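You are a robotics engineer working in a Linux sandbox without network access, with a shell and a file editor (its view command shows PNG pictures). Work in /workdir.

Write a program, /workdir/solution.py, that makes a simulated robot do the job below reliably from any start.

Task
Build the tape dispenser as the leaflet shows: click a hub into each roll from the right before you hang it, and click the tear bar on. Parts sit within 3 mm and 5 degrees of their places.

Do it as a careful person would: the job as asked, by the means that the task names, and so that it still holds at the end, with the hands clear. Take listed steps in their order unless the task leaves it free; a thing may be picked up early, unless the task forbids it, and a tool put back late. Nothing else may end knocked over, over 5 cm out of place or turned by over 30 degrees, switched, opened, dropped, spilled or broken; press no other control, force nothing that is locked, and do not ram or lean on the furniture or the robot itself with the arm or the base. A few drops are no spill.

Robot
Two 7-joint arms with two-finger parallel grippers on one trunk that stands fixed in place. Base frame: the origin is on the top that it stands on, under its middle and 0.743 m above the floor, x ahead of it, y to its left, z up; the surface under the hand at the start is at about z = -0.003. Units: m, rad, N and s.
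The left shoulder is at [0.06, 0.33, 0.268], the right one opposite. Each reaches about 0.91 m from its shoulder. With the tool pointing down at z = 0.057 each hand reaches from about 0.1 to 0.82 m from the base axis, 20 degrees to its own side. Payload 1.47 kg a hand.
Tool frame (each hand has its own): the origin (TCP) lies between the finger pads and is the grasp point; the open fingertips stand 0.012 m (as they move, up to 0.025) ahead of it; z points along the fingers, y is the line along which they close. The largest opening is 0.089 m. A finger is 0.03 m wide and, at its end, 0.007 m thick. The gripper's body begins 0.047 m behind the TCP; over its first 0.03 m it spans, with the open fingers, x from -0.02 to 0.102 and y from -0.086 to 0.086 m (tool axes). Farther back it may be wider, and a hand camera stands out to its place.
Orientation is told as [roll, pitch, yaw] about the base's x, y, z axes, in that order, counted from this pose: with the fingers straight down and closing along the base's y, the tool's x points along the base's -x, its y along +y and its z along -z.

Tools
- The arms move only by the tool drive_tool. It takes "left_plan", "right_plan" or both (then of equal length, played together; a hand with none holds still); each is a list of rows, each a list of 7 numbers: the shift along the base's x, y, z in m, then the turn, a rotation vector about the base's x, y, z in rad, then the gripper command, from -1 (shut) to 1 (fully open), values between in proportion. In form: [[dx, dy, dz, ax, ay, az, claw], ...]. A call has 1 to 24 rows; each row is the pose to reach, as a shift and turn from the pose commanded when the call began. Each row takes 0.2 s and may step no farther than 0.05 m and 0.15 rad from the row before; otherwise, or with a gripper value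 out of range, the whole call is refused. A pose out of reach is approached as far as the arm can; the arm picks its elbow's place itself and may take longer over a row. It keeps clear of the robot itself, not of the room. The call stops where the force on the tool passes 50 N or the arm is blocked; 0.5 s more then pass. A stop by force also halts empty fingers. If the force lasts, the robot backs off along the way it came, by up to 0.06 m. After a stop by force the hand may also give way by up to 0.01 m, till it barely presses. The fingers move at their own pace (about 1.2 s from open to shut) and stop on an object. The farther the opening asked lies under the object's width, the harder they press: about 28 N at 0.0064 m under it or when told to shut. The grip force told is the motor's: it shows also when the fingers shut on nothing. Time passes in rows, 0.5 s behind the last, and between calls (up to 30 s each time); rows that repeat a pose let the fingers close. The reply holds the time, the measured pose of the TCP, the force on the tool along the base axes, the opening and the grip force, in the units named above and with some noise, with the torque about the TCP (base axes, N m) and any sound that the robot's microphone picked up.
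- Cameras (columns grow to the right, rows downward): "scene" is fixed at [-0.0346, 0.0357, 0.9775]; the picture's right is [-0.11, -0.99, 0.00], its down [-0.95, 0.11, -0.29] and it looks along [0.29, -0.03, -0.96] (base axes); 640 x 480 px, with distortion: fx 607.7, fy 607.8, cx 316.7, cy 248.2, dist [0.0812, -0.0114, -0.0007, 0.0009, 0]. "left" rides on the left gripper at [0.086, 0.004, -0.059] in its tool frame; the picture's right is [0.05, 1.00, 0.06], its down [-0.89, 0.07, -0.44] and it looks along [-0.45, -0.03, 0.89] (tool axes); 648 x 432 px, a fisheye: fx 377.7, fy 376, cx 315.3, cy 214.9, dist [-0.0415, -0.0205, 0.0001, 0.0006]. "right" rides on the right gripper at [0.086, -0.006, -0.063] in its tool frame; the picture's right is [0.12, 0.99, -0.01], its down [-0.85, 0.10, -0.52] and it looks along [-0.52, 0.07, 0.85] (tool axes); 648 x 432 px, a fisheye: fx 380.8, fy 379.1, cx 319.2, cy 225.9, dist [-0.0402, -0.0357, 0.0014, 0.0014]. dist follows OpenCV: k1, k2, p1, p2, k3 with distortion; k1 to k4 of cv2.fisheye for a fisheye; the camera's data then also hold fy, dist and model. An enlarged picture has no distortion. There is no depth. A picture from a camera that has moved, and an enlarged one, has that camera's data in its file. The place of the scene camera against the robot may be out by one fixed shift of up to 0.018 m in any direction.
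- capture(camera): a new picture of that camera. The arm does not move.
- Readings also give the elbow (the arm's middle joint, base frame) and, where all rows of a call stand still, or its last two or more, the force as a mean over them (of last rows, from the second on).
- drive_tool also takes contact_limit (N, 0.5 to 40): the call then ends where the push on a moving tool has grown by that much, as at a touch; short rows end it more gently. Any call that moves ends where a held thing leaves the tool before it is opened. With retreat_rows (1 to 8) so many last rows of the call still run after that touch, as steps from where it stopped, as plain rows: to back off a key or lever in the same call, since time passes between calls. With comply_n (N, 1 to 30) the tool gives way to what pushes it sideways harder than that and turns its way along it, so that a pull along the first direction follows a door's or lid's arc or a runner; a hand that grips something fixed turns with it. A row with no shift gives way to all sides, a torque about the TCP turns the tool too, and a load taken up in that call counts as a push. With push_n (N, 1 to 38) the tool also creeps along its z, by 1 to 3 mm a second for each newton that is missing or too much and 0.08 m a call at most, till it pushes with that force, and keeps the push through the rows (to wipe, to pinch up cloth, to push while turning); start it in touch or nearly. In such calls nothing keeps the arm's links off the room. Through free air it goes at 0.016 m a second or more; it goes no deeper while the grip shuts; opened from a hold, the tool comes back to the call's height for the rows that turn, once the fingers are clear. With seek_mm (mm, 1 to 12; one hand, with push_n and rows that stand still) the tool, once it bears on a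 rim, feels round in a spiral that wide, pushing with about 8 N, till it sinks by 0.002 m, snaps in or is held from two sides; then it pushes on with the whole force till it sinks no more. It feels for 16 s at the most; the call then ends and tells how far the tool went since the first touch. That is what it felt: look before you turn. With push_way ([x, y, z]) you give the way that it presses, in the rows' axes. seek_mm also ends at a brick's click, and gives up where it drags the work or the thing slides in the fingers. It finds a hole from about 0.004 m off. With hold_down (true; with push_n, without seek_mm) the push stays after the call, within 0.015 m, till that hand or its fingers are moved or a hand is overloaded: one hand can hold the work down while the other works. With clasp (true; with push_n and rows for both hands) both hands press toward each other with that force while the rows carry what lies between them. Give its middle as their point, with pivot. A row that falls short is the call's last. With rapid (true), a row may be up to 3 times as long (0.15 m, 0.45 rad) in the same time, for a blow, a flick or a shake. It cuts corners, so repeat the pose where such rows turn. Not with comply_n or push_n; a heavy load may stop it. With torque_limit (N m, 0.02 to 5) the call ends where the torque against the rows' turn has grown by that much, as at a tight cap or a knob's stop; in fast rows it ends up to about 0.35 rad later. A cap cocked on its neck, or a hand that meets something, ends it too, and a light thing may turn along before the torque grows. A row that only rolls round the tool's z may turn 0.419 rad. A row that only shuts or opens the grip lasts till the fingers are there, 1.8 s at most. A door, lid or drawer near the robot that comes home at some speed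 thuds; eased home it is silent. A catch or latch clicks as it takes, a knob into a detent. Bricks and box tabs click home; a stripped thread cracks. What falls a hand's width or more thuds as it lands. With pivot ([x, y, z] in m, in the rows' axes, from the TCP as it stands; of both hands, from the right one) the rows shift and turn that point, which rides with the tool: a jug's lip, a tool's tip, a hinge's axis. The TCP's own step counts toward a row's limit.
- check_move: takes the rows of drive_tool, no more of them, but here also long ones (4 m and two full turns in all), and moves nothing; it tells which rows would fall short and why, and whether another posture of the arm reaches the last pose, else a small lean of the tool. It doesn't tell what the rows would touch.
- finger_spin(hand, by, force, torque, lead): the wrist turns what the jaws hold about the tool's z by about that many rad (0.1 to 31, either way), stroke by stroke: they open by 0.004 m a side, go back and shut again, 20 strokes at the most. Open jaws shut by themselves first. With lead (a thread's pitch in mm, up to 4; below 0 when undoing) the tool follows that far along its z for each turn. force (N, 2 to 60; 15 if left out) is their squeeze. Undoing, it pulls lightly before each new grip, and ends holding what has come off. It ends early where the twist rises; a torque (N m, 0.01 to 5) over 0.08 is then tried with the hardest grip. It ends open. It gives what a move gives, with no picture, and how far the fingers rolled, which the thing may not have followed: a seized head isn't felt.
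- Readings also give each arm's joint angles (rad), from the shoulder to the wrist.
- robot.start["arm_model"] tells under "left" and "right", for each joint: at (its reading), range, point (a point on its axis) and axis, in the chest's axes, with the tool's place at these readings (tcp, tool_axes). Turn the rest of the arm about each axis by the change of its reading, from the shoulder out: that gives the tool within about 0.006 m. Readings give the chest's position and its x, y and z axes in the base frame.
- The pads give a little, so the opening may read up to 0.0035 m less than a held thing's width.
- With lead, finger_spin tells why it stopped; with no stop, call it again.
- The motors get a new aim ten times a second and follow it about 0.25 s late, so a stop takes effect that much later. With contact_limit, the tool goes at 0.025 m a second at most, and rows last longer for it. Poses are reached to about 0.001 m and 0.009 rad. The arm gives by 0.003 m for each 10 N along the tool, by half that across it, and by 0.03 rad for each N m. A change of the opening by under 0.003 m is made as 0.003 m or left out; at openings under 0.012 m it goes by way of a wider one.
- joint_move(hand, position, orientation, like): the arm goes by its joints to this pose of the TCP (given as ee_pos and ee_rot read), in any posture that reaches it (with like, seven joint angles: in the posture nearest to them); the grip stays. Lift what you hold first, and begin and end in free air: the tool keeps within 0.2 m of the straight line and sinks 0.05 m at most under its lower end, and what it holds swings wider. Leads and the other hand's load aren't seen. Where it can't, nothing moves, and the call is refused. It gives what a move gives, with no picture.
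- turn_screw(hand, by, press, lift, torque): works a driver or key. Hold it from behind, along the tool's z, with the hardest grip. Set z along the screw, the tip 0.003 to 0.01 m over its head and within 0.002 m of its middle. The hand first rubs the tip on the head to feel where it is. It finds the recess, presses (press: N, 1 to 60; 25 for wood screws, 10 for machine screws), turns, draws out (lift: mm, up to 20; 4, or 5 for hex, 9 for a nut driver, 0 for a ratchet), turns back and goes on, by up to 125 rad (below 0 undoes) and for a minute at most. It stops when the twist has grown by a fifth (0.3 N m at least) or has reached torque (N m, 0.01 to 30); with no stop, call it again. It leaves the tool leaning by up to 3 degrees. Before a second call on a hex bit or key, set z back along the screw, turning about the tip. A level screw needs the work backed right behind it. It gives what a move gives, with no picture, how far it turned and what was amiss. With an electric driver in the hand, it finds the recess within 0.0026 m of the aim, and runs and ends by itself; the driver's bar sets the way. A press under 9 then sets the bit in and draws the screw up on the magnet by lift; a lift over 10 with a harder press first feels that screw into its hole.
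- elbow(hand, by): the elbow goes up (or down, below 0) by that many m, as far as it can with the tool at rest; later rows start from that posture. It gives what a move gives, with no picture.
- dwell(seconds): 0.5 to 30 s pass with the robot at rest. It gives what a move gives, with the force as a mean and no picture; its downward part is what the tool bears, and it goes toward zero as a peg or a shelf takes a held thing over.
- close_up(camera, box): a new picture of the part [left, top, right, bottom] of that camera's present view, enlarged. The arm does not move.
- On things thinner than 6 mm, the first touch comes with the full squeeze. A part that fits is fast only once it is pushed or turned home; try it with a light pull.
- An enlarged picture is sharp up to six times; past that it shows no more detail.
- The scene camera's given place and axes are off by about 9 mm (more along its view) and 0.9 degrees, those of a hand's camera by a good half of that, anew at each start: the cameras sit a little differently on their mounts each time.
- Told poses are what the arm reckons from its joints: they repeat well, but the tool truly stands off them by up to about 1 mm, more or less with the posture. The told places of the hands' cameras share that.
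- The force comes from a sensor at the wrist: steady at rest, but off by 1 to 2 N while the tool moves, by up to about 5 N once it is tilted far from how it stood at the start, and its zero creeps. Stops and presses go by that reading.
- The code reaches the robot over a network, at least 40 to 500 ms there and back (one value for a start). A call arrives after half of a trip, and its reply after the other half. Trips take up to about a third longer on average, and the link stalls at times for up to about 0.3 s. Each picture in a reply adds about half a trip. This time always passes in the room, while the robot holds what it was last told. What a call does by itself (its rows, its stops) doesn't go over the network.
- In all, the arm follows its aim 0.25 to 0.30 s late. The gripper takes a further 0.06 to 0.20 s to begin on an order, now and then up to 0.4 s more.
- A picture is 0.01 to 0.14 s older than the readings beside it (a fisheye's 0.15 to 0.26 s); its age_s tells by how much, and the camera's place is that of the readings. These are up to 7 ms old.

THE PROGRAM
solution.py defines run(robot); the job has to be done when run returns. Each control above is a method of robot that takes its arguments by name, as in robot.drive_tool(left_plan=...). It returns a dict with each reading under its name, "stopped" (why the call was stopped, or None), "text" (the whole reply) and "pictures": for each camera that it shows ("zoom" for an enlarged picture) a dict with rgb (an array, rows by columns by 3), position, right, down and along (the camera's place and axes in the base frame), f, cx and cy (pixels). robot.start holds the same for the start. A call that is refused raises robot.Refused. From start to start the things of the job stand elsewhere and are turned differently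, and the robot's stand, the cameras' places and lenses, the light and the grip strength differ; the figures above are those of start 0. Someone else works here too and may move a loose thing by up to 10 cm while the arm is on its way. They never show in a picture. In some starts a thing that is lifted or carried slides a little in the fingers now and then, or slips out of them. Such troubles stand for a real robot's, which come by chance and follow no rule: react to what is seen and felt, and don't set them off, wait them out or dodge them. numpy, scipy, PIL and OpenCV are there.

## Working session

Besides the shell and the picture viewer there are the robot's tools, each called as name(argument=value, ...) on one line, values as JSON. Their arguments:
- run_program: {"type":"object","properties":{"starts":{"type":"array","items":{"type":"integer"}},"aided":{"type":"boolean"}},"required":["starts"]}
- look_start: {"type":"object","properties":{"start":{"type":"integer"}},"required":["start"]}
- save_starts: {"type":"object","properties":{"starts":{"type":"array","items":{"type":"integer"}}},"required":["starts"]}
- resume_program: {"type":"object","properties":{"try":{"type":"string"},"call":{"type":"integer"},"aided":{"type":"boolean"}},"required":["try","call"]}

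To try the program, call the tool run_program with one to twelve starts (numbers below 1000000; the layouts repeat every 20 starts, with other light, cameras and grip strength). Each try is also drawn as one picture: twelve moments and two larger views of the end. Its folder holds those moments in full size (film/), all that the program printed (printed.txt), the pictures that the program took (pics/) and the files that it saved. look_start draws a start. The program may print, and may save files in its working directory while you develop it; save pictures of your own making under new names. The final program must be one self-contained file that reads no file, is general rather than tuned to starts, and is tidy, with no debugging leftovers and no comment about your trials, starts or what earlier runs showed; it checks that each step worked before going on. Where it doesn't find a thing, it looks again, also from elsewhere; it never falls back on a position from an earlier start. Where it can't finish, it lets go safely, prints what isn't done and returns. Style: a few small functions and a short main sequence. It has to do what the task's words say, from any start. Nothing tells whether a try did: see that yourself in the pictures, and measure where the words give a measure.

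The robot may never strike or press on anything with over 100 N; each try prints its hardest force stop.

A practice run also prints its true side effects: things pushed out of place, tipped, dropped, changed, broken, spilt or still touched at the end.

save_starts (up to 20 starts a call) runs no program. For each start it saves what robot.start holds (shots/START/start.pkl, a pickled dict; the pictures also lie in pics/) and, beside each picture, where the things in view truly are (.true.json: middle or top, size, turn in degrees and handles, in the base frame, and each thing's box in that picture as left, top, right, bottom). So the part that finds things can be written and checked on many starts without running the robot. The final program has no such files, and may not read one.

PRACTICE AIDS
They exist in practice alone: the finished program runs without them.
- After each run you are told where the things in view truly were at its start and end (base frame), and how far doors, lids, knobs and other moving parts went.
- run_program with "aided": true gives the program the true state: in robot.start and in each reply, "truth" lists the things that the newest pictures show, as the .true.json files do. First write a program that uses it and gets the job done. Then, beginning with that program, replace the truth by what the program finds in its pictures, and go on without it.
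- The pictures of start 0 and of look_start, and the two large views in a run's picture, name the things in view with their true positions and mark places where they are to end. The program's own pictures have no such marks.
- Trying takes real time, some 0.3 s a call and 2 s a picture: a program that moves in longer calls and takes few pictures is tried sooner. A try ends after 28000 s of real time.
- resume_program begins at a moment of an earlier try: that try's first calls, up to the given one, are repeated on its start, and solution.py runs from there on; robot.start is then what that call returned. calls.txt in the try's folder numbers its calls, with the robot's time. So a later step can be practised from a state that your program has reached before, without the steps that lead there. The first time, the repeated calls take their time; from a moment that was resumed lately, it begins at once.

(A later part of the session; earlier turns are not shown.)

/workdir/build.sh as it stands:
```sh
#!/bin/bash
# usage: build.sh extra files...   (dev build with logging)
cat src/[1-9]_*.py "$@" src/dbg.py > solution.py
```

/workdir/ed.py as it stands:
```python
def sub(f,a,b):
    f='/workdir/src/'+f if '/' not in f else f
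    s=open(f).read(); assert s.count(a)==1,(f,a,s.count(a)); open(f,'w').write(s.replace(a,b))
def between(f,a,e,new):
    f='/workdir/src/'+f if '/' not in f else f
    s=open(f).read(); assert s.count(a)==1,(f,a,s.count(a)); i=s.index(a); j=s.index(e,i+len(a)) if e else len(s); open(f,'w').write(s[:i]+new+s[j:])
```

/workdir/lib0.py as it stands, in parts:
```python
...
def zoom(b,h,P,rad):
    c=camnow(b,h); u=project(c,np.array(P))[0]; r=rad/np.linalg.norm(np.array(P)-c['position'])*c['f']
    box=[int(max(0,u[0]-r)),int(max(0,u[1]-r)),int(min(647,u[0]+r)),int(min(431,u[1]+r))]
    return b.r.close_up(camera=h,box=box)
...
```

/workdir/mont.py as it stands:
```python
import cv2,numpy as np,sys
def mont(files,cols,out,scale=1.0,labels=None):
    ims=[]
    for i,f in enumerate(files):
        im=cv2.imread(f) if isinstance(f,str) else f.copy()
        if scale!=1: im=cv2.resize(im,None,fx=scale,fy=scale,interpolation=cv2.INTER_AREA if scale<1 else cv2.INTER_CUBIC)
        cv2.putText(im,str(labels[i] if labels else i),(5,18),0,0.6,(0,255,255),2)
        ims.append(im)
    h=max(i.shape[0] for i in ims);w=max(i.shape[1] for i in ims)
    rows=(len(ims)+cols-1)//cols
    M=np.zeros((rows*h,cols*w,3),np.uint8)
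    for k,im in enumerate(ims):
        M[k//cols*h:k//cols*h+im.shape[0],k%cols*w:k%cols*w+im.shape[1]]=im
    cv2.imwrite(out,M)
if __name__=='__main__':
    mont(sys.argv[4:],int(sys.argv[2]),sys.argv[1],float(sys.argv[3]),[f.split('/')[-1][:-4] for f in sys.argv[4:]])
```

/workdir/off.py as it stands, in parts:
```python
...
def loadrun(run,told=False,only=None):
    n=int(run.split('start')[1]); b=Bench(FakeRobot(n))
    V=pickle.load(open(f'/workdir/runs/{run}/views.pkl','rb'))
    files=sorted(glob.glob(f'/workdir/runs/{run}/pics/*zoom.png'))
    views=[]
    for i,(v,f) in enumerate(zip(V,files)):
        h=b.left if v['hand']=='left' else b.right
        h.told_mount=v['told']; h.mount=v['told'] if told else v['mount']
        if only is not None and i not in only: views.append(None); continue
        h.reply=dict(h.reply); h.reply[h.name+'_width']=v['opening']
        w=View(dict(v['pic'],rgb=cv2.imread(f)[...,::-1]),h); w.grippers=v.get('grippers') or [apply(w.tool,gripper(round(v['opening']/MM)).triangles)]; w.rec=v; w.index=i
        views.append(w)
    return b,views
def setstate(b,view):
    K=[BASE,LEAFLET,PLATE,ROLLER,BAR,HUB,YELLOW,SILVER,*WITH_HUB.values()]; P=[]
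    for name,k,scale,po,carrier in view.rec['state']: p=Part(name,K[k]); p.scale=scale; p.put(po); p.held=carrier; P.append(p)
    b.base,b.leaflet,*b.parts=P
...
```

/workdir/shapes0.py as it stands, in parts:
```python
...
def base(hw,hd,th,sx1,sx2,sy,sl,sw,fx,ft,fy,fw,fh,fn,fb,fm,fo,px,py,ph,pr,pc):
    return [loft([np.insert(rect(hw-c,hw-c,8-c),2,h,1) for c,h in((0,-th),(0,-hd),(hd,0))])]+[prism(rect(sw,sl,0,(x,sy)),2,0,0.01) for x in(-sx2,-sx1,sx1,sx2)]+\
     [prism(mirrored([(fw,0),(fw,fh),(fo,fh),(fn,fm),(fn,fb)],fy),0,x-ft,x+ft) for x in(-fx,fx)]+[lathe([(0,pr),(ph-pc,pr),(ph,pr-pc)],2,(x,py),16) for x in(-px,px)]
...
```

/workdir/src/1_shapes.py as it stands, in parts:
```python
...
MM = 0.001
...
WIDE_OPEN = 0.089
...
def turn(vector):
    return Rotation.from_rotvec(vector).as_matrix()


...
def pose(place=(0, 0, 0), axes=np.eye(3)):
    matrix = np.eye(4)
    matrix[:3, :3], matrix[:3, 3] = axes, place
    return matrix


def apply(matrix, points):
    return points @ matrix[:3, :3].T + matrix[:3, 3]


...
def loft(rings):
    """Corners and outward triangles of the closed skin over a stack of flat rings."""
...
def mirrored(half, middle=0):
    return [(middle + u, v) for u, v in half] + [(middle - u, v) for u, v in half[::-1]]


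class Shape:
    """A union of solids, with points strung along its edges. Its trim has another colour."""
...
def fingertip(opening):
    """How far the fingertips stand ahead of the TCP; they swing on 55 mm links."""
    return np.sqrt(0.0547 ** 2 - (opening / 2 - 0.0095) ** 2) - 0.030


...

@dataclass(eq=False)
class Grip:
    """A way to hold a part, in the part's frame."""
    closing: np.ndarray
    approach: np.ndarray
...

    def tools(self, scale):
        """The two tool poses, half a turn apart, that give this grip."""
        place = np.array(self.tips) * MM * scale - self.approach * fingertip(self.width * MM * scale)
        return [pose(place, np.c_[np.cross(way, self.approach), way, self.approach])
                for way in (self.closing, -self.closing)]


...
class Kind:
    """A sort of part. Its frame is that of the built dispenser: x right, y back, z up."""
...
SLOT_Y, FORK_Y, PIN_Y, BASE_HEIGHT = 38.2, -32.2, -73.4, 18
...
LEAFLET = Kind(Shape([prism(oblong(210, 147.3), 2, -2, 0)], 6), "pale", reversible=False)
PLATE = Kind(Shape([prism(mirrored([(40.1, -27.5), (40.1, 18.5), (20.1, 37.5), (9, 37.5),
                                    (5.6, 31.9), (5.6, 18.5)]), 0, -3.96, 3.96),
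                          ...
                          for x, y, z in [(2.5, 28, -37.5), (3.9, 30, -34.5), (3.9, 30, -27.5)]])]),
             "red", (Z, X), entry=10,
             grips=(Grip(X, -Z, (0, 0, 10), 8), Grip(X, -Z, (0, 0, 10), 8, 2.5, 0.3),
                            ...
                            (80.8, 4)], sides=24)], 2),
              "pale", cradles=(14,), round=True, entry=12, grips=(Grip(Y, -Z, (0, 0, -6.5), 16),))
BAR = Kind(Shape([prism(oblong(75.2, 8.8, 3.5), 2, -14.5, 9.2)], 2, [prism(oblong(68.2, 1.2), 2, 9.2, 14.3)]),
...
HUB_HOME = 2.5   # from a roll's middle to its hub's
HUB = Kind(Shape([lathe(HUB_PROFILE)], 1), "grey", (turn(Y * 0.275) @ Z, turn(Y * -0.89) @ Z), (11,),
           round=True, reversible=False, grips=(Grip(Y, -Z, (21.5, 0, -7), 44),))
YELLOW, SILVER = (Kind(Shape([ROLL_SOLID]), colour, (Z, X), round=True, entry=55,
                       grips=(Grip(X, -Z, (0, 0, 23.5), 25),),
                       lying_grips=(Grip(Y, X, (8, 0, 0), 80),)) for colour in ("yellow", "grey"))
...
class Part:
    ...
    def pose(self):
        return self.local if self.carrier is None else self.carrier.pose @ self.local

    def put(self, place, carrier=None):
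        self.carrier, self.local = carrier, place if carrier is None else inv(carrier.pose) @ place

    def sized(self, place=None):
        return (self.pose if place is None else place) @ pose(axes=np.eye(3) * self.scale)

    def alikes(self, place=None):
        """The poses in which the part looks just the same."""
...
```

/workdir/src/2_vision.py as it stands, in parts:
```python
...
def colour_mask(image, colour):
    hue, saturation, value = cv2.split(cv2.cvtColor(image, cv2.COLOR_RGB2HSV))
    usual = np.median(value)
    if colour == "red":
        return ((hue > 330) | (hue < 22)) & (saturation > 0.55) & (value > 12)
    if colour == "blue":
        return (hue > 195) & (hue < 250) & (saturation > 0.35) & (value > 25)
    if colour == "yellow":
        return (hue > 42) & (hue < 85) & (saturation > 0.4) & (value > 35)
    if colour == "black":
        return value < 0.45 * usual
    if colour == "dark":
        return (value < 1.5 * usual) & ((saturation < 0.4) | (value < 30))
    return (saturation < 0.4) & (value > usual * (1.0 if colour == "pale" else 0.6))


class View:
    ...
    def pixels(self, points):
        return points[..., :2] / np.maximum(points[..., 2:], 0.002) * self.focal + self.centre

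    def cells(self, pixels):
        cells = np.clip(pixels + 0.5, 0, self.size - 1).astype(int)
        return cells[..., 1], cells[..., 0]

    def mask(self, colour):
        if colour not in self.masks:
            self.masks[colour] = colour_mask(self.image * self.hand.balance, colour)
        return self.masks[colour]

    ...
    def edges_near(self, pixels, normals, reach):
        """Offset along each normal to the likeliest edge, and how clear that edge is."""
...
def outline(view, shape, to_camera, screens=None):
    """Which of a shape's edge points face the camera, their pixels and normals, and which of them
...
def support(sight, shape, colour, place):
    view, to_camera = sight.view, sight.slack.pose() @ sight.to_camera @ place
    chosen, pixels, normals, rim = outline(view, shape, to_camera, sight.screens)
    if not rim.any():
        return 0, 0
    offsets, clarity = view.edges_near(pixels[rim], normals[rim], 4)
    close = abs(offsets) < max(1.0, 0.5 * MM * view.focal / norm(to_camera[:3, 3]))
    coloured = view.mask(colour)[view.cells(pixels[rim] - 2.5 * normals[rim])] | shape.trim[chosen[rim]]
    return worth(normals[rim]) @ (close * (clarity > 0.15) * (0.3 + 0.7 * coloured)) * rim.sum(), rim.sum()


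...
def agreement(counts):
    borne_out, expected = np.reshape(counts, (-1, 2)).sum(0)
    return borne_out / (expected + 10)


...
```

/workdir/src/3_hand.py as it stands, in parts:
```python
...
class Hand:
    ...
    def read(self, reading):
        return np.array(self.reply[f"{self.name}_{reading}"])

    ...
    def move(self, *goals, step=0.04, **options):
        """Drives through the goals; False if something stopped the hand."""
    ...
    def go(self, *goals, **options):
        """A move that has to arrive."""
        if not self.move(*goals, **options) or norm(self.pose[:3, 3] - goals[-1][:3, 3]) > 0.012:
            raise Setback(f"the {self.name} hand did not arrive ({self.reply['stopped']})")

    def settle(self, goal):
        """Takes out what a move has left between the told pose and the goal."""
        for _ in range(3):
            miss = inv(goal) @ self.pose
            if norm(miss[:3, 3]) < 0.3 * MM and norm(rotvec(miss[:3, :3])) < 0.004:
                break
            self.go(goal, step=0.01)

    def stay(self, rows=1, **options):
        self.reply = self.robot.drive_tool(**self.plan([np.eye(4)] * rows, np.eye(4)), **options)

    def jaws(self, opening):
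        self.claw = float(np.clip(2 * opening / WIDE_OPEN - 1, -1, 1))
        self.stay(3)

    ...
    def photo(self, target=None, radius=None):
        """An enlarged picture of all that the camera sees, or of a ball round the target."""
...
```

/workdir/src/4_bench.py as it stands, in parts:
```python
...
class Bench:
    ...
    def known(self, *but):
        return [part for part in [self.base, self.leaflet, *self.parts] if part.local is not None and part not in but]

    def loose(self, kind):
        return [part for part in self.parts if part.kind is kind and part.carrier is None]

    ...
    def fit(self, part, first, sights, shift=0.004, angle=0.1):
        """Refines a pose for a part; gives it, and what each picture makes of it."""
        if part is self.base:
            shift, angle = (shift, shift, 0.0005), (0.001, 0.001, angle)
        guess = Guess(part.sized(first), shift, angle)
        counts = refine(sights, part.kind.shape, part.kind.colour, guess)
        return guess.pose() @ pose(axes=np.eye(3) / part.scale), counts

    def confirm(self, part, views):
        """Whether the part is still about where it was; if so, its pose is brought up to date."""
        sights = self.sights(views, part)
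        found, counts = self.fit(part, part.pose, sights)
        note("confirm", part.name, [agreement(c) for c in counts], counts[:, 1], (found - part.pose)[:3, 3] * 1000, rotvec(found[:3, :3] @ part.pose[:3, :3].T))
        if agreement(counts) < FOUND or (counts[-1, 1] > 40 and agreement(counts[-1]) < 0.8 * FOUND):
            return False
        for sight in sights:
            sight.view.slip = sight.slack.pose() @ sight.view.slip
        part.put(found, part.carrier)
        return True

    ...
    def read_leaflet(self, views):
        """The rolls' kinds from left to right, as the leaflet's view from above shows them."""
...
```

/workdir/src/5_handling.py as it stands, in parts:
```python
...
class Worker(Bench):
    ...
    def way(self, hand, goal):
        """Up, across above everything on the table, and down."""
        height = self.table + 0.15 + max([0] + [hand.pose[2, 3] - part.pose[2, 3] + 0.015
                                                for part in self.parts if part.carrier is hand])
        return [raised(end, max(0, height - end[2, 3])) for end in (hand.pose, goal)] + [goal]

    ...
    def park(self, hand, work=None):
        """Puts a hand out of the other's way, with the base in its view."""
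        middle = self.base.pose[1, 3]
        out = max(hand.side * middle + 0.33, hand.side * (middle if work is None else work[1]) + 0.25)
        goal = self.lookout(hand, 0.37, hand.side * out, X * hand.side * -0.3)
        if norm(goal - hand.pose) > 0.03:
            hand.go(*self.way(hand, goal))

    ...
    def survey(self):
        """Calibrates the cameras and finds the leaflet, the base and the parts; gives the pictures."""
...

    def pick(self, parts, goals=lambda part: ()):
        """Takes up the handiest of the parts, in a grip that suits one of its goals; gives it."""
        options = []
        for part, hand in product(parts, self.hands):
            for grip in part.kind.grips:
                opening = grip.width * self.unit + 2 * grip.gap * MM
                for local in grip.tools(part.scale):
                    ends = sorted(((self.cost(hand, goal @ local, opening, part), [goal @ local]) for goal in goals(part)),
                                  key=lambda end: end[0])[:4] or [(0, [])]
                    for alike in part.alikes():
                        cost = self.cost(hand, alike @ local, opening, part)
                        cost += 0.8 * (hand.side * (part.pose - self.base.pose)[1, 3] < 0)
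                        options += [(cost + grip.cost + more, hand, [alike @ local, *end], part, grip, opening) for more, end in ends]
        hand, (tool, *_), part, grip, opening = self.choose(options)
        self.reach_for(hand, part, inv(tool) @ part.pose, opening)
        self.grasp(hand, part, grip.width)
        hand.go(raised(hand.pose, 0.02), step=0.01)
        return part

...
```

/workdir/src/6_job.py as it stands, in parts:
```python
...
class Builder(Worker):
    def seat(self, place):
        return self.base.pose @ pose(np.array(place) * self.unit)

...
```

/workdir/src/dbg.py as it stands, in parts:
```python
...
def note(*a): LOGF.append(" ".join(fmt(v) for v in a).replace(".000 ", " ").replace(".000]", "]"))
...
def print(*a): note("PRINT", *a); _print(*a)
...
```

run_program(starts=[0,3,5])

```text
start 0: the program crashed; ended at 102 s after 52 calls; force stops 0; side effects: none; picture: runs/009_start0/film.png
truly, at the start (base frame, m): tape dispenser base middle [0.278, -0.043, 0.021], turned 19.0 degrees; side plate middle [0.371, 0.329, 0.04], turned 88.0 degrees; side plate middle [0.36, 0.26, 0.04], turned 96.0 degrees; side plate middle [0.367, 0.231, 0.04], turned 88.0 degrees; side plate middle [0.367, 0.167, 0.04], turned 88.0 degrees; guide roller middle [0.279, 0.259, 0.019], turned 178.0 degrees; silver reflective tape roll middle [0.356, -0.219, 0.042], turned 7.0 degrees; yellow reflective tape roll middle [0.243, -0.232, 0.042], turned 7.0 degrees; tear bar middle [0.231, 0.257, 0.017], turned 84.0 degrees; tape hub middle [0.368, -0.321, 0.029], turned -173.0 degrees; tape hub middle [0.255, -0.334, 0.029], turned 7.0 degrees; tape dispenser leaflet middle [0.561, -0.001, 0.13], turned -91.0 degrees; dispenser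 parts tray middle [0.304, 0.258, 0.01], turned -92.0 degrees; reflective tape tray middle [0.306, -0.279, 0.015], turned -83.0 degrees; small orange t-shirt middle [0.478, 0.537, 0.032], its own corners (two of the hem, then the upper outer ends) [[0.448, 0.53, 0.002], [0.474, 0.52, 0.002], [0.539, 0.45, 0.002], [0.469, 0.638, 0.002]], the middle of its top edge [0.522, 0.564, 0.003], 20% lying open; ironing tub middle [0.39, 0.543, 0.034], turned -93.0 degrees
truly, at the end (base frame, m): tape dispenser base middle [0.278, -0.043, 0.021], turned 19.0 degrees; side plate middle [0.371, 0.329, 0.04], turned 88.0 degrees; side plate middle [0.36, 0.26, 0.04], turned 96.0 degrees; side plate middle [0.367, 0.231, 0.04], turned 88.0 degrees; side plate middle [0.207, -0.028, 0.041], turned 19.0 degrees; guide roller middle [0.279, 0.259, 0.019], turned 178.0 degrees; silver reflective tape roll middle [0.356, -0.219, 0.042], turned 7.0 degrees; yellow reflective tape roll middle [0.243, -0.232, 0.042], turned 7.0 degrees; tear bar middle [0.231, 0.257, 0.017], turned 84.0 degrees; tape hub middle [0.368, -0.321, 0.029], turned -173.0 degrees; tape hub middle [0.255, -0.334, 0.029], turned 7.0 degrees; ironing tub middle [0.39, 0.543, 0.034], turned -93.0 degrees; dispenser parts tray middle [0.304, 0.258, 0.01], turned -92.0 degrees; small orange t-shirt middle [0.478, 0.537, 0.032], its own corners (two of the hem, then the upper outer ends) [[0.448, 0.53, 0.002], [0.474, 0.52, 0.002], [0.539, 0.45, 0.002], [0.469, 0.638, 0.002]], the middle of its top edge [0.522, 0.564, 0.003], 20% lying open; small orange t-shirt middle [0.307, 0.559, 0.032], its own corners (two of the hem, then the upper outer ends) [[0.223, 0.548, 0.003], [0.292, 0.563, 0.002], [0.347, 0.453, 0.002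], [0.253, 0.635, 0.002]], the middle of its top edge [0.382, 0.529, 0.006], 20% lying open; reflective tape tray middle [0.306, -0.279, 0.015], turned -83.0 degrees
real 147 cpu 40
Traceback (most recent call last):
  File "solution.py", line 1049, in run
    try: _run(Spy(robot))
         ~~~~^^^^^^^^^^^^
  File "solution.py", line 1004, in run
    for x in SLOTS: b.set_in(PLATE, (x, SLOT_Y, 27.5))
                    ~~~~~~~~^^^^^^^^^^^^^^^^^^^^^^^^^^
  File "solution.py", line 969, in set_in
    part = self.pick(self.loose(kind), lambda part: part.alikes(self.seat(place)))
  File "solution.py", line 921, in pick
    self.reach_for(hand, part, inv(tool) @ part.pose, opening)
    ~~~~~~~~~~~~~~^^^^^^^^^^^^^^^^^^^^^^^^^^^^^^^^^^^^^^^^^^^^
  File "solution.py", line 897, in reach_for
    self.sight(part, views)
    ~~~~~~~~~~^^^^^^^^^^^^^
  File "solution.py", line 883, in sight
    raise Setback(f"the {part.name} is not where it was")
<run_path>.Setback: the side plate is not where it was

start 3: the program crashed; ended at 62 s after 20 calls; force stops 0; side effects: none; picture: runs/009_start3/film.png
truly, at the start (base frame, m): tape dispenser base middle [0.252, 0.049, 0.015], turned -84.0 degrees; side plate middle [0.498, 0.304, 0.033], turned 71.0 degrees; side plate middle [0.479, 0.281, 0.033], turned 59.0 degrees; side plate middle [0.468, 0.215, 0.033], turned 71.0 degrees; side plate middle [0.453, 0.171, 0.033], turned 71.0 degrees; guide roller middle [0.395, 0.265, 0.013], turned 161.0 degrees; silver reflective tape roll middle [0.334, -0.187, 0.036], turned 173.0 degrees; yellow reflective tape roll middle [0.226, -0.174, 0.036], turned 172.0 degrees; tear bar middle [0.347, 0.292, 0.012], turned 83.0 degrees; tape hub middle [0.322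, -0.285, 0.023], turned 173.0 degrees; tape hub middle [0.213, -0.271, 0.023], turned 173.0 degrees; dispenser parts tray middle [0.418, 0.257, 0.005], turned -109.0 degrees; tape dispenser leaflet middle [0.603, 0.008, 0.125], turned -104.0 degrees; reflective tape tray middle [0.273, -0.231, 0.009], turned -97.0 degrees
truly, at the end (base frame, m): tape dispenser base middle [0.252, 0.049, 0.015], turned -84.0 degrees; side plate middle [0.498, 0.304, 0.033], turned 71.0 degrees; side plate middle [0.479, 0.281, 0.033], turned 59.0 degrees; side plate middle [0.468, 0.215, 0.033], turned 71.0 degrees; side plate middle [0.453, 0.171, 0.033], turned 71.0 degrees; guide roller middle [0.395, 0.265, 0.013], turned 161.0 degrees; silver reflective tape roll middle [0.334, -0.187, 0.036], turned 173.0 degrees; yellow reflective tape roll middle [0.226, -0.174, 0.036], turned 172.0 degrees; tear bar middle [0.347, 0.292, 0.012], turned 83.0 degrees; tape hub middle [0.322, -0.285, 0.023], turned 173.0 degrees; tape hub middle [0.213, -0.271, 0.023], turned 173.0 degrees; dispenser parts tray middle [0.418, 0.257, 0.005], turned -109.0 degrees; tape dispenser leaflet middle [0.603, 0.008, 0.125], turned -104.0 degrees; reflective tape tray middle [0.273, -0.231, 0.009], turned -97.0 degrees; small orange t-shirt middle [0.62, 0.521, 0.028], its own corners (two of the hem, then the upper outer ends) [[0.589, 0.52, -0.002], [0.613, 0.505, -0.003], [0.661, 0.423, -0.003], [0.633, 0.621, -0.002]], the middle of its top edge [0.669, 0.539, -0.002], 20% lying open; ironing tub middle [0.535, 0.545, 0.031], turned -105.0 degrees
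real 89 cpu 35
Traceback (most recent call last):
  File "solution.py", line 1049, in run
    try: _run(Spy(robot))
         ~~~~^^^^^^^^^^^^
  File "solution.py", line 1004, in run
    for x in SLOTS: b.set_in(PLATE, (x, SLOT_Y, 27.5))
                    ~~~~~~~~^^^^^^^^^^^^^^^^^^^^^^^^^^
  File "solution.py", line 969, in set_in
    part = self.pick(self.loose(kind), lambda part: part.alikes(self.seat(place)))
  File "solution.py", line 921, in pick
    self.reach_for(hand, part, inv(tool) @ part.pose, opening)
    ~~~~~~~~~~~~~~^^^^^^^^^^^^^^^^^^^^^^^^^^^^^^^^^^^^^^^^^^^^
  File "solution.py", line 897, in reach_for
    self.sight(part, views)
    ~~~~~~~~~~^^^^^^^^^^^^^
  File "solution.py", line 883, in sight
    raise Setback(f"the {part.name} is not where it was")
<run_path>.Setback: the side plate is not where it was

start 5: the program crashed; ended at 336 s after 195 calls; force stops 0; side effects: td bar is still touched; picture: runs/009_start5/film.png
truly, at the start (base frame, m): tape dispenser base middle [0.355, -0.066, 0.016], turned 104.0 degrees; side plate middle [0.387, 0.277, 0.034], turned 78.0 degrees; side plate middle [0.395, 0.244, 0.034], turned 77.0 degrees; side plate middle [0.385, 0.198, 0.034], turned 77.0 degrees; side plate middle [0.374, 0.153, 0.034], turned 77.0 degrees; guide roller middle [0.307, 0.239, 0.014], turned -13.0 degrees; silver reflective tape roll middle [0.449, -0.216, 0.037], turned 8.0 degrees; yellow reflective tape roll middle [0.342, -0.23, 0.037], turned 8.0 degrees; tear bar middle [0.265, 0.255, 0.013], turned 80.0 degrees; tape hub middle [0.463, -0.313, 0.025], turned 8.0 degrees; tape hub middle [0.356, -0.327, 0.025], turned 8.0 degrees; reflective tape tray middle [0.403, -0.274, 0.011],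 turned -82.0 degrees; dispenser parts tray middle [0.33, 0.234, 0.006], turned -103.0 degrees; tape dispenser leaflet middle [0.623, -0.011, 0.126], turned -79.0 degrees; small orange t-shirt middle [0.423, 0.557, 0.029], its own corners (two of the hem, then the upper outer ends) [[0.395, 0.544, -0.001], [0.423, 0.54, -0.001], [0.499, 0.483, -0.001], [0.396, 0.655, -0.001]], the middle of its top edge [0.462, 0.592, 0.0], 20% lying open; ironing tub middle [0.336, 0.547, 0.032], turned -82.0 degrees
truly, at the end (base frame, m): tape dispenser base middle [0.355, -0.066, 0.016], turned 104.0 degrees; side plate middle [0.335, -0.133, 0.035], turned -75.0 degrees; side plate middle [0.326, -0.095, 0.035], turned -75.0 degrees; side plate middle [0.306, -0.017, 0.035], turned 105.0 degrees; side plate middle [0.315, -0.055, 0.035], turned 105.0 degrees; guide roller middle [0.383, -0.058, 0.031], turned -166.0 degrees; silver reflective tape roll middle [0.449, -0.216, 0.037], turned 8.0 degrees; yellow reflective tape roll middle [0.342, -0.23, 0.037], turned 8.0 degrees; tear bar middle [0.42, -0.048, 0.041], turned 105.0 degrees; tape hub middle [0.463, -0.313, 0.025], turned 8.0 degrees; tape hub middle [0.356, -0.327, 0.025], turned 8.0 degrees; tape dispenser leaflet middle [0.623, -0.011, 0.126], turned -79.0 degrees; reflective tape tray middle [0.403, -0.274, 0.011], turned -82.0 degrees; dispenser parts tray middle [0.33, 0.234, 0.006], turned -103.0 degrees
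real 420 cpu 47
Traceback (most recent call last):
  File "solution.py", line 1049, in run
    try: _run(Spy(robot))
         ~~~~^^^^^^^^^^^^
  File "solution.py", line 1006, in run
    b.set_in(BAR, (0, PIN_Y, 14.5))
    ~~~~~~~~^^^^^^^^^^^^^^^^^^^^^^^
  File "solution.py", line 982, in set_in
    self.track_base(views)
    ~~~~~~~~~~~~~~~^^^^^^^
  File "solution.py", line 958, in track_base
    raise Setback("the base is not where it was")
<run_path>.Setback: the base is not where it was
```

```bash
cd /workdir && grep -v "^  " runs/009_start5/log.txt | cut -c1-170 | grep -v "^END\|^find"; grep -B12 -A6 "SHORT tear" runs/009_start5/log.txt | grep "#" | cut -c1-420; for s in 0 3; do grep -v "^  #\|^END" runs/009_start$s/log.txt | tail -4; done
```

```text
KEYS {'left_ft_force': [-0.1, -0.1, -0.2], 'right_width': 0.0888, 'right_grasp_force': 0.1, 'right_ft_force': [0.1, 0.0, 0.0], 'stopped': None, 'right_ee_pos': [0.4169, -
calibrate left [0.923 0.532 0.315 0.529] [5.568 0.717 3.467] [-2.058 -2.327 1.814] [0.943 1.009 1.054]
KEYS {'right_mean force': [0.12, -0.18, 0.03], 'left_mean force': [-0.06, 0.07, -0.03]}
KEYS {"right joints allow a turn about the tool's z of": [5.585, -1.745]}
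calibrate right [0.929 0.562 0.535 0.547] [1.761 3.931 -6.437] [-5.947 -0.294 3.679] [0.983 0.995 1.023]
measure [0.811 0.837 0.801 0.755 0.810 0.779 0.838 0.800] [0 0.001 0.001 0 0.001 0.001 -0.006]
leaflet 0 0.566
chose left 0.000
confirm side plate [0.784] [258] [-0.354 -0.530 -0.099] [-0.005 0.010 0.003]
confirm side plate [0.791 0.768] [258 210] [0.768 -0.100 0.239] [-0 -0.005 0.001]
chose left 0.000
confirm base [0.799 0.802] [411 465] [-0.491 -0.703 0.216] [-0 0 -0.002]
hold side plate [0.652 0.669 0.292] [0.503 0.805] [209 162] [-0.722 0.015 0.369] [-0.007 -0.004 -0.005]
confirm base [0.722 0.737] [300 370] [-0.465 -0.193 0.213] [-0 0 -0]
hold side plate [0.757 0.757 0.484] [0.644 0.835] [178 162] [0.431 0.025 -0.178] [0.008 0.001 0.009]
KEYS {'stopped in row 13 (left hand)': "the force on the tool changed by as much as was asked; the commanded pose now lies on the row's line, as far along as the tool got
SHORT side plate [0.019 -0.220 -0.776]
confirm base [0.687 0.845] [356 451] [0.313 0.343 -0.464] [0 0 0.001]
confirm side plate [0.833 0.880] [173 219] [-0.740 -0.552 0.570] [0.003 -0.002 0.006]
chose left 0.001
confirm side plate [0.668] [259] [0.024 -0.876 -0.759] [-0.023 0.018 -0.001]
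confirm side plate [0.751 0.727] [259 210] [0.211 0.105 0.345] [0.007 0.001 0.004]
chose left 0.000
confirm base [0.778 0.847] [469 463] [0.480 -0.075 0.285] [-0.001 0 -0.001]
hold side plate [0.681 0.681 0.298] [0.539 0.826] [213 162] [-0.266 0.204 0.534] [-0.002 -0.005 -0.002]
confirm base [0.674 0.677] [311 317] [-0.568 -0.296 -0.140] [-0 0 0]
hold side plate [0.696 0.693 0.710] [0.643 0.707] [157 162] [0.371 -0.426 -0.310] [0.005 0.008 0.003]
SHORT side plate [-0.113 -0.533 -0.676]
confirm base [0.669 0.722] [344 437] [-0.180 0.171 -0.003] [0.001 0 -0]
confirm side plate [0.803 0.771] [122 219] [-0.470 -0.241 0.523] [0.004 -0.001 0.007]
chose left 0.001
confirm side plate [0.722] [259] [-0.002 0.472 -0.311] [0.029 0.005 -0.004]
confirm side plate [0.711 0.764] [259 210] [0.637 -0.087 0.125] [-0.004 -0.002 -0]
chose left 0.000
confirm base [0.766 0.818] [436 426] [0.293 0.054 -0.144] [-0 0.001 0]
hold side plate [0.591 0.391 0.363] [0.430 0.733] [178 162] [-0.113 -0.133 0.530] [-0.001 -0.008 0.006]
confirm base [0.688 0.882] [338 365] [0.398 0.009 -0.372] [-0 0.001 -0]
hold side plate [0.637 0.637 0.356] [0.548 0.681] [146 162] [-0.208 0.075 -0.163] [0.006 0.008 -0.004]
SHORT side plate [0.100 -0.194 -0.299]
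confirm base [0.655 0.852] [354 406] [-0.181 0.283 0.196] [-0 0 0]
confirm side plate [0.803 0.802] [123 221] [0.120 -0.233 -0.260] [-0.003 -0 0.006]
reach left [0.304 -0.017 0.071] left hand would fall short: row 5, 6 (row 5: the arm would meet the robot's body; short by 0.001 m and 0.524 rad; another posture of the a
chose left 0.001
confirm side plate [0.748] [259] [-0.571 -1.085 -0.505] [-0.021 0.018 0.002]
confirm side plate [0.832 0.702] [259 210] [0.712 -0.175 0.160] [-0.004 -0.002 -0.002]
chose left 0.000
confirm base [0.716 0.763] [389 387] [-0.306 -0.431 0.333] [-0 -0 0.002]
hold side plate [0.567 0.431 0.342] [0.523 0.573] [140 152] [-0.726 -0.026 0.301] [-0.005 -0.011 0.003]
confirm base [0.699 0.803] [356 318] [0.246 0.350 -0.540] [0 0.001 -0]
hold side plate [0.669 0.468 0.669] [0.617 0.673] [129 162] [0.026 -0.074 0.624] [0.005 0.012 -0]
SHORT side plate [0.516 -0.467 -0.829]
confirm base [0.661 0.797] [356 336] [-0.337 0.007 0.179] [-0 -0 0.001]
confirm side plate [0.716 0.816] [136 221] [0.862 -0.353 -0.426] [-0.002 -0.004 -0.002]
chose left 0.123
confirm guide roller [0.627] [190] [-0.558 -2.025 2.099] [0.008 -0.105 -0.001]
confirm guide roller [0.644 0.847] [189 183] [0.074 -0.277 -0.737] [-0.007 -0.041 -0]
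chose left 0.170
confirm base [0.704 0.764] [356 289] [0.435 0.735 -0.266] [-0 -0 -0.004]
hold guide roller [0.559 0.673 0.374] [0.545 0.744] [141 164] [-0.995 -0.105 -0.525] [0.004 0.006 -0.001]
confirm base [0.644 0.653] [288 225] [0.150 -0.918 -0.247] [-0 -0 0.002]
hold guide roller [0.591 0.534 0.312] [0.611 0.538] [148 162] [1.162 0.663 0.172] [-0 0.001 -0.006]
KEYS {'stopped in row 12 (left hand)': "the force on the tool changed by as much as was asked; the commanded pose now lies on the row's line, as far along as the tool got
SHORT guide roller [-0.157 -0.052 1.102]
confirm base [0.637 0.654] [332 294] [0.058 0.030 0.009] [-0 -0 0.002]
confirm guide roller [0.782 0.712] [164 185] [-0.110 -0.135 0.967] [0.006 -0.031 -0.005]
chose left 0.113
confirm tear bar [0.717] [332] [-1.116 -0.014 -1.203] [0.014 -0.027 -0.006]
confirm tear bar [0.758 0.856] [332 330] [0.216 -1.007 3.283] [-0.018 0.013 0.006]
chose left 0.113
confirm base [0.674 0.538] [342 235] [-0.589 -0.738 0.400] [-0 0 -0]
hold tear bar [0.757 0.633 0.558] [0.672 0.786] [195 330] [-0.261 0.031 1.752] [-0.004 0.003 -0.001]
confirm base [0.602 0.476] [252 196] [0.147 -0.246 0.569] [-0 0 0]
confirm side plate [0 0.607] [0 210] [0.349 -0.971 -0.070] [-0.009 0 0.006]
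chose left 0.001
  view 16 left
confirm side plate [0.441] [257] [1.162 0.684 1.728] [-0.005 -0.007 0.007]
leaflet 0 0.520
chose left 0.000
  view 8 left
confirm side plate [0.554] [258] [0.597 -1.570 3.333] [-0.028 -0.004 0.001]
```

```bash
cd /workdir && cat >> off.py <<'EOF'
def show(b,view,part,size=440,refit=True,pad=25):
    sights=b.sights([view],part); place=part.pose
    if refit: place,c=b.fit(part,place,sights)
    s=sights[0]; shape=part.kind.shape; tc=s.to_camera@part.sized(place)
    sc=agreement(support(s,shape,part.kind.colour,part.sized(place)))
    ch,px,nr,rim=outline(view,shape,tc,s.screens)
    allpx=view.pixels(apply(tc,shape.corners)); lo,hi=allpx.min(0)-pad,allpx.max(0)+pad; k=size/(hi-lo).max(); lo=(lo+hi)/2-size/k/2
    im=cv2.warpAffine(np.uint8(255*(view.image[...,::-1]/255)**0.7),np.array([[k,0,-lo[0]*k],[0,k,-lo[1]*k]]),(size,size),flags=cv2.INTER_CUBIC)
    if len(ch):
        off,cl=view.edges_near(px,nr,4); close=(abs(off)<max(1.0,0.5*MM*view.focal/norm(tc[:3,3])))&(cl>0.15)
        col=view.mask(part.kind.colour)[view.cells(px-2.5*nr)]|shape.trim[ch]
        for p,r,c,o in zip(px,rim,close,col):
            cv2.circle(im,tuple(np.int32((p-lo)*k*16)),20 if r else 6,((0,255,0) if o else (255,128,0)) if c else (0,255,255),-1,cv2.LINE_AA,4)
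    cv2.putText(im,f'v{view.index} {sc:.2f}',(5,size-8),0,0.6,(255,255,255),2)
    return im
def nearest(b,view,name):
    return min([p for p in b.known() if name in p.name],key=lambda p:norm(view.pixels(apply(view.from_world,p.pose[:3,3]))-view.size/2))
def shows(items,cols=3,size=440,refit=True,pad=25):
    ims=[]
    for run,i,name in items:
        n=len(glob.glob(f'/workdir/runs/{run}/pics/*zoom.png')); i%=n
        b,views=loadrun(run,only=[i]); setstate(b,views[i])
        part=[p for p in b.parts if p.held in('left','right')][0] if name=='held' else nearest(b,views[i],name)
        ims.append(show(b,views[i],part,size,refit,pad))
    mont(ims,cols,'/workdir/v/a.png',1)
EOF
python3 -c "
from off import *
shows([('009_start0',-1,'plate'),('009_start3',-1,'plate'),('009_start5',-1,'base'),('009_start5',-2,'base'),('009_start5',26,'held'),('009_start5',35,'held')],size=500)"
```

```text
(no output)
```

View /workdir/v/a.png

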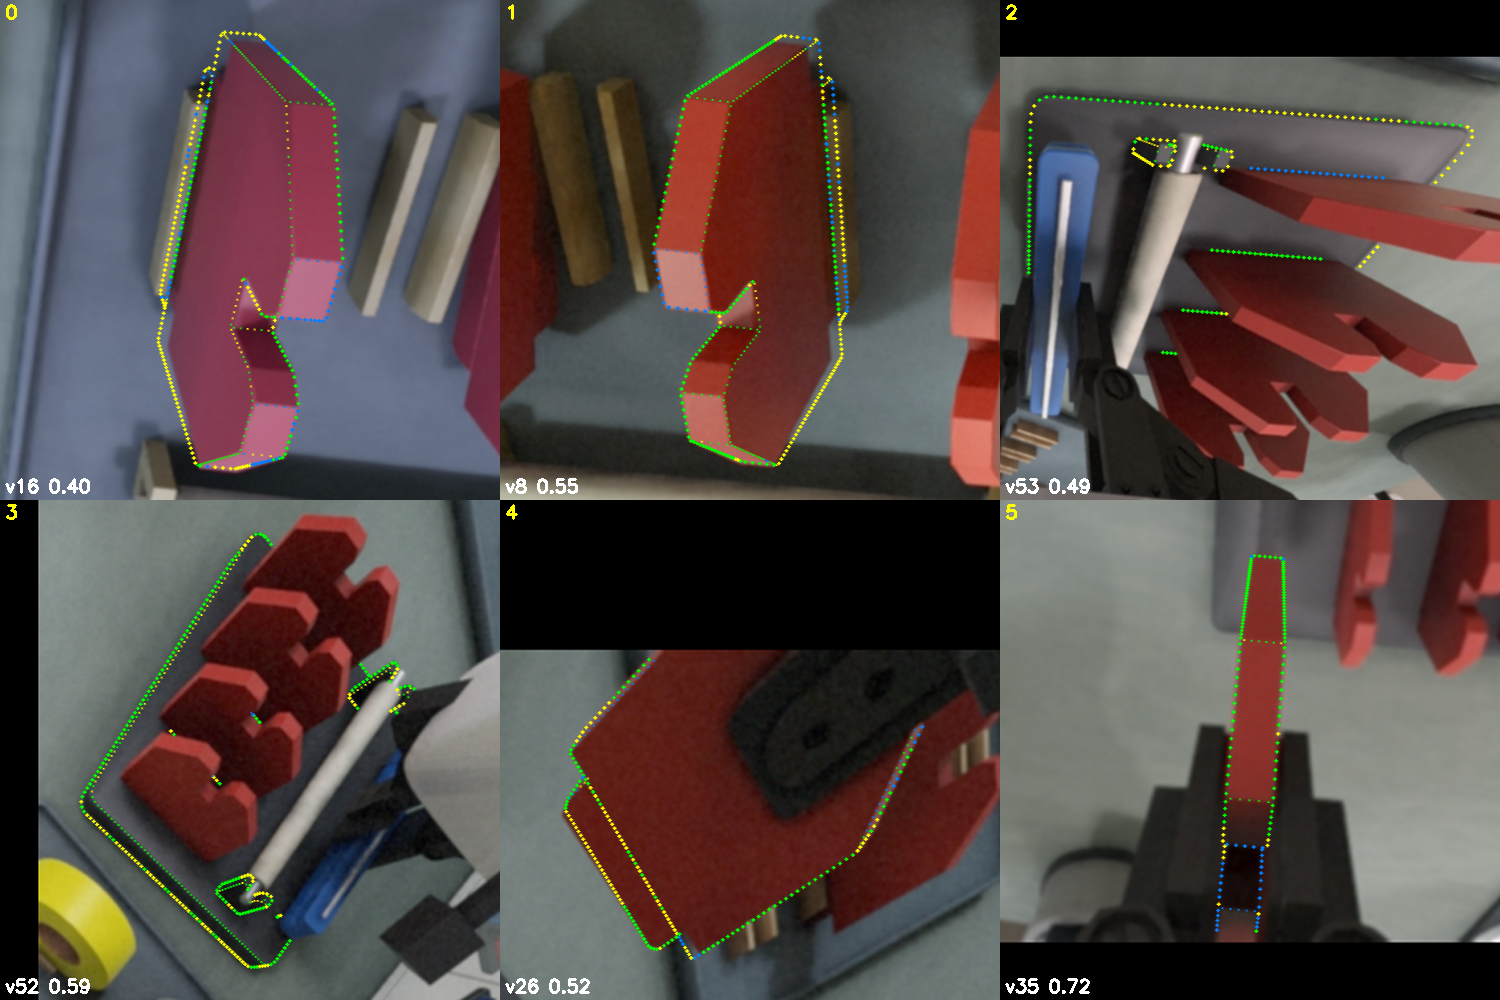

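```bash
cd /workdir && python3 - <<'EOF'
from ed import *
f='1_shapes.py'
between(f,"PLATE = Kind(",'             "red", (Z, X)','''PLATE_OUTLINE = mirrored([(28, -37.5), (30, -34.5), (30, -27.5), (40.1, -27.5), (40.1, 18.5),
                          (20.1, 37.5), (9, 37.5), (5.6, 31.9), (5.6, 18.5)])
PLATE = Kind(Shape([loft([[(side * (3.96 if z > -37 else 2.5), y, z) for y, z in PLATE_OUTLINE]
                          for side in (-1, 1)])]),
''')
f='2_vision.py'
sub(f,"((hue > 330) | (hue < 22)) & (saturation > 0.55)","((hue > 325) | (hue < 22)) & (saturation > 0.42)")
sub(f,"max(1.0, 0.5 * MM","max(1.0, 0.8 * MM")
sub('/workdir/off.py',"0.5*MM","0.8*MM")
sub(f,"edges_near(pixels[rim], normals[rim], 4)\n    close = abs(offsets) < max(1.0, 0.8 * MM * view.focal / norm(to_camera[:3, 3]))\n","edges_near(pixels[rim], normals[rim], 2 + 1.5 * tolerance)\n    close = abs(offsets) < tolerance\n")
sub(f,"    offsets, clarity = view.edges_near(pixels[rim]","    tolerance = max(1.0, 0.8 * MM * view.focal / norm(to_camera[:3, 3]))\n    offsets, clarity = view.edges_near(pixels[rim]")
EOF
python3 -c "
from off import *
print(len(PLATE.shape.triangles), 4*16-4)
shows([('009_start0',-1,'plate'),('009_start3',-1,'plate'),('009_start5',-1,'base'),('009_start5',40,'roller'),('009_start5',45,'held'),('009_start5',48,'bar')],size=500)"
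```

```text
68 60
```

View /workdir/v/a.png

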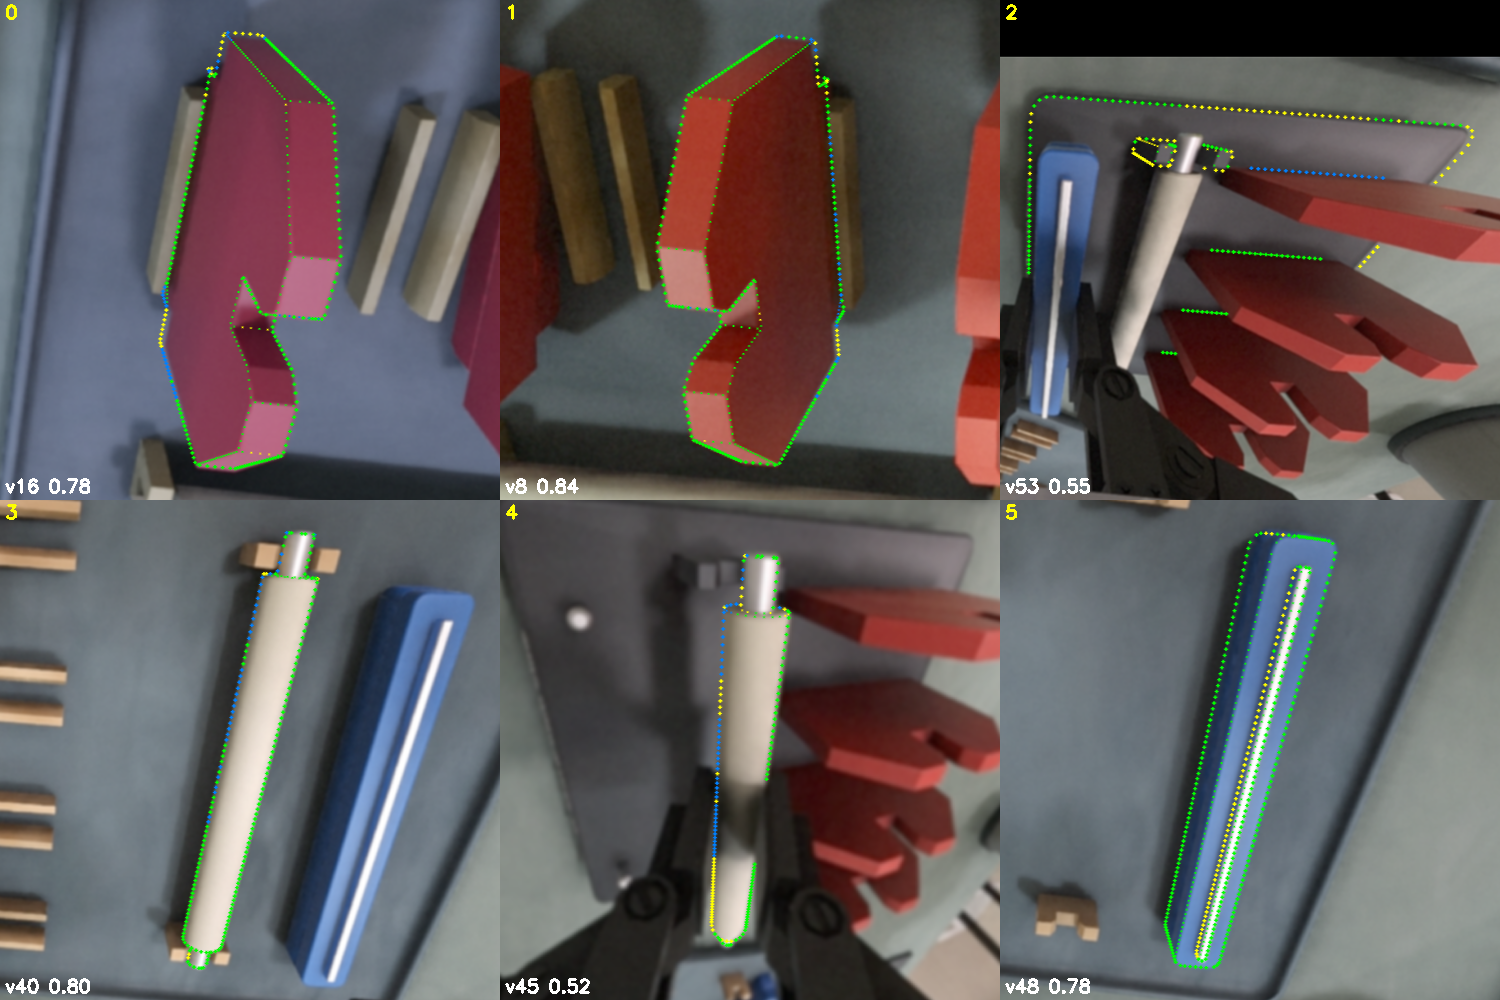

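```bash
cd /workdir && python3 - <<'EOF'
from ed import *
f='1_shapes.py'
between(f,"    def tools(self, scale):","\n\n@dataclass(eq=False)\nclass Kind",'''    def tool(self, scale):
        place = np.array(self.tips) * MM * scale - self.approach * fingertip(self.width * MM * scale)
        return pose(place, np.c_[np.cross(self.closing, self.approach), self.closing, self.approach])

    def opening(self, scale):
        return min(WIDE_OPEN, (self.width * scale + 2 * self.gap) * MM)
''')
sub(f,'"pale", cradles','"grey", cradles')
sub(f,"grips=(Grip(Y, -Z, (21.5, 0, -7), 44),))","\n           grips=(Grip(-Y, -Z, (22, 0, -7), 43), Grip(Y, -Z, (22, 0, -7), 43, cost=1)))")
sub(f,"grips=(Grip(X, -Z, (0, 0, 23.5), 25),),","grips=(Grip(-Y, -Z, (0, 0, -8), 80), Grip(Y, -Z, (0, 0, -8), 80, cost=1)),")
f='5_handling.py'
between(f,"                opening = grip.width","        hand, (tool",'''                opening, local = grip.opening(part.scale), grip.tool(part.scale)
                ends = sorted(((self.cost(hand, goal @ local, opening, part), [goal @ local]) for goal in goals(part)),
                              key=lambda end: end[0])[:4] or [(0, [])]
                for alike in part.alikes():
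                    cost = self.cost(hand, alike @ local, opening, part)
                    cost += 0.8 * (hand.side * (part.pose - self.base.pose)[1, 3] < 0)
                    options += [(cost + grip.cost + more, hand, [alike @ local, *end], part, grip, opening) for more, end in ends]
''')
sub(f,"goals=lambda part: ()):","goals=lambda part: (), hands=None):")
sub(f,"product(parts, self.hands)","product(parts, hands or self.hands)")
f='4_bench.py'
sub(f,'''        note("confirm"''','''        for rider in self.parts:
            if rider.carrier is part:
                counts += [support(sight, rider.kind.shape, rider.kind.colour, rider.sized(found @ rider.local))
                           for sight in sights]
        note("confirm"''')
EOF
cat > src/t_run.py <<'EOF'
def run(robot):
    b = Builder(robot)
    order = b.read_leaflet(b.survey())
    roll = b.loose(order[0])[0]
    roll.put(max(roll.alikes(), key=lambda a: a[2, 2] - a[1, 0])); roll.kind = replace(roll.kind, reversible=False)
    b.pick([roll], lambda part: part.alikes(b.seat((-45.8, SLOT_Y, 51))), [b.left])
    hub = b.pick(b.loose(HUB), hands=[b.right])
    M = pose([0.33, 0, b.table + 0.19], turn(Z * pi))
    def tool(part, goal):
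        want = np.array([0, -part.carrier.side * 0.87, -0.5])
        return max((a @ inv(part.local) for a in part.alikes(goal)), key=lambda t: t[:3, 2] @ want)
    b.park(b.right)
    b.left.go(*b.way(b.left, tool(roll, M)))
    far = tool(hub, M @ pose(X * 0.055))
    b.right.go(*b.way(b.right, far @ pose(-0.08 * Z)), far)
    for k in range(2):
        views = [b.right.photo((roll.pose + hub.pose)[:3, 3] / 2, 0.09), b.left.photo((roll.pose + hub.pose)[:3, 3] / 2, 0.09)]
        b.confirm(roll, views); b.confirm(hub, views[::-1])
        rel = inv(roll.pose) @ tool(hub, roll.pose @ pose(X * HUB_HOME * b.unit))
        if k == 0: b.right.go(roll.pose @ pose(X * 0.032) @ rel, step=0.01)
    R = roll.pose; axis = R[:3, 0]
    at = lambda d: R @ pose(X * d * MM) @ rel
    b.right.settle(at(29))
    def rep(tag):
        b.right.stay(3); b.left.reply = b.right.reply
        note(tag, (inv(R) @ b.right.pose @ inv(rel))[:3, 3] * 1000, "roll", (inv(R) @ roll.pose)[:3, 3] * 1000, "F", b.right.read("ft_force") @ R[:3, :3], b.left.read("ft_force") @ R[:3, :3])
    rep("free")
    for d in (24, 21, 18, 15, 12, 9, 7, 5):
        b.right.move(at(d), step=0.0015, contact_limit=15); rep(f"at {d}")
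    b.right.jaws(0.052); b.right.go(at(22), step=0.005); b.right.jaws(0.016)
    b.left.photo(roll.pose[:3, 3], 0.07)
    for d in np.arange(16, -4, -1.0):
        b.right.reply = robot.drive_tool(right_plan=[[*map(float, -axis * (0.006 if d == 16 else 0.001)), 0, 0, 0, b.right.claw]] * 2); rep(f"push {d}")
        if abs(b.right.read("ft_force") @ axis) > 34: break
    b.right.go(at(20), at(40), step=0.005); b.right.jaws(WIDE_OPEN); b.right.go(at(40) @ pose(-0.08 * Z), at(-70) @ pose(-0.1 * Z))
    b.right.photo(roll.pose[:3, 3], 0.07); b.left.photo(roll.pose[:3, 3], 0.07)
EOF
./build.sh src/t_run.py && python3 -c "import solution"
```

```text
(no output)
```

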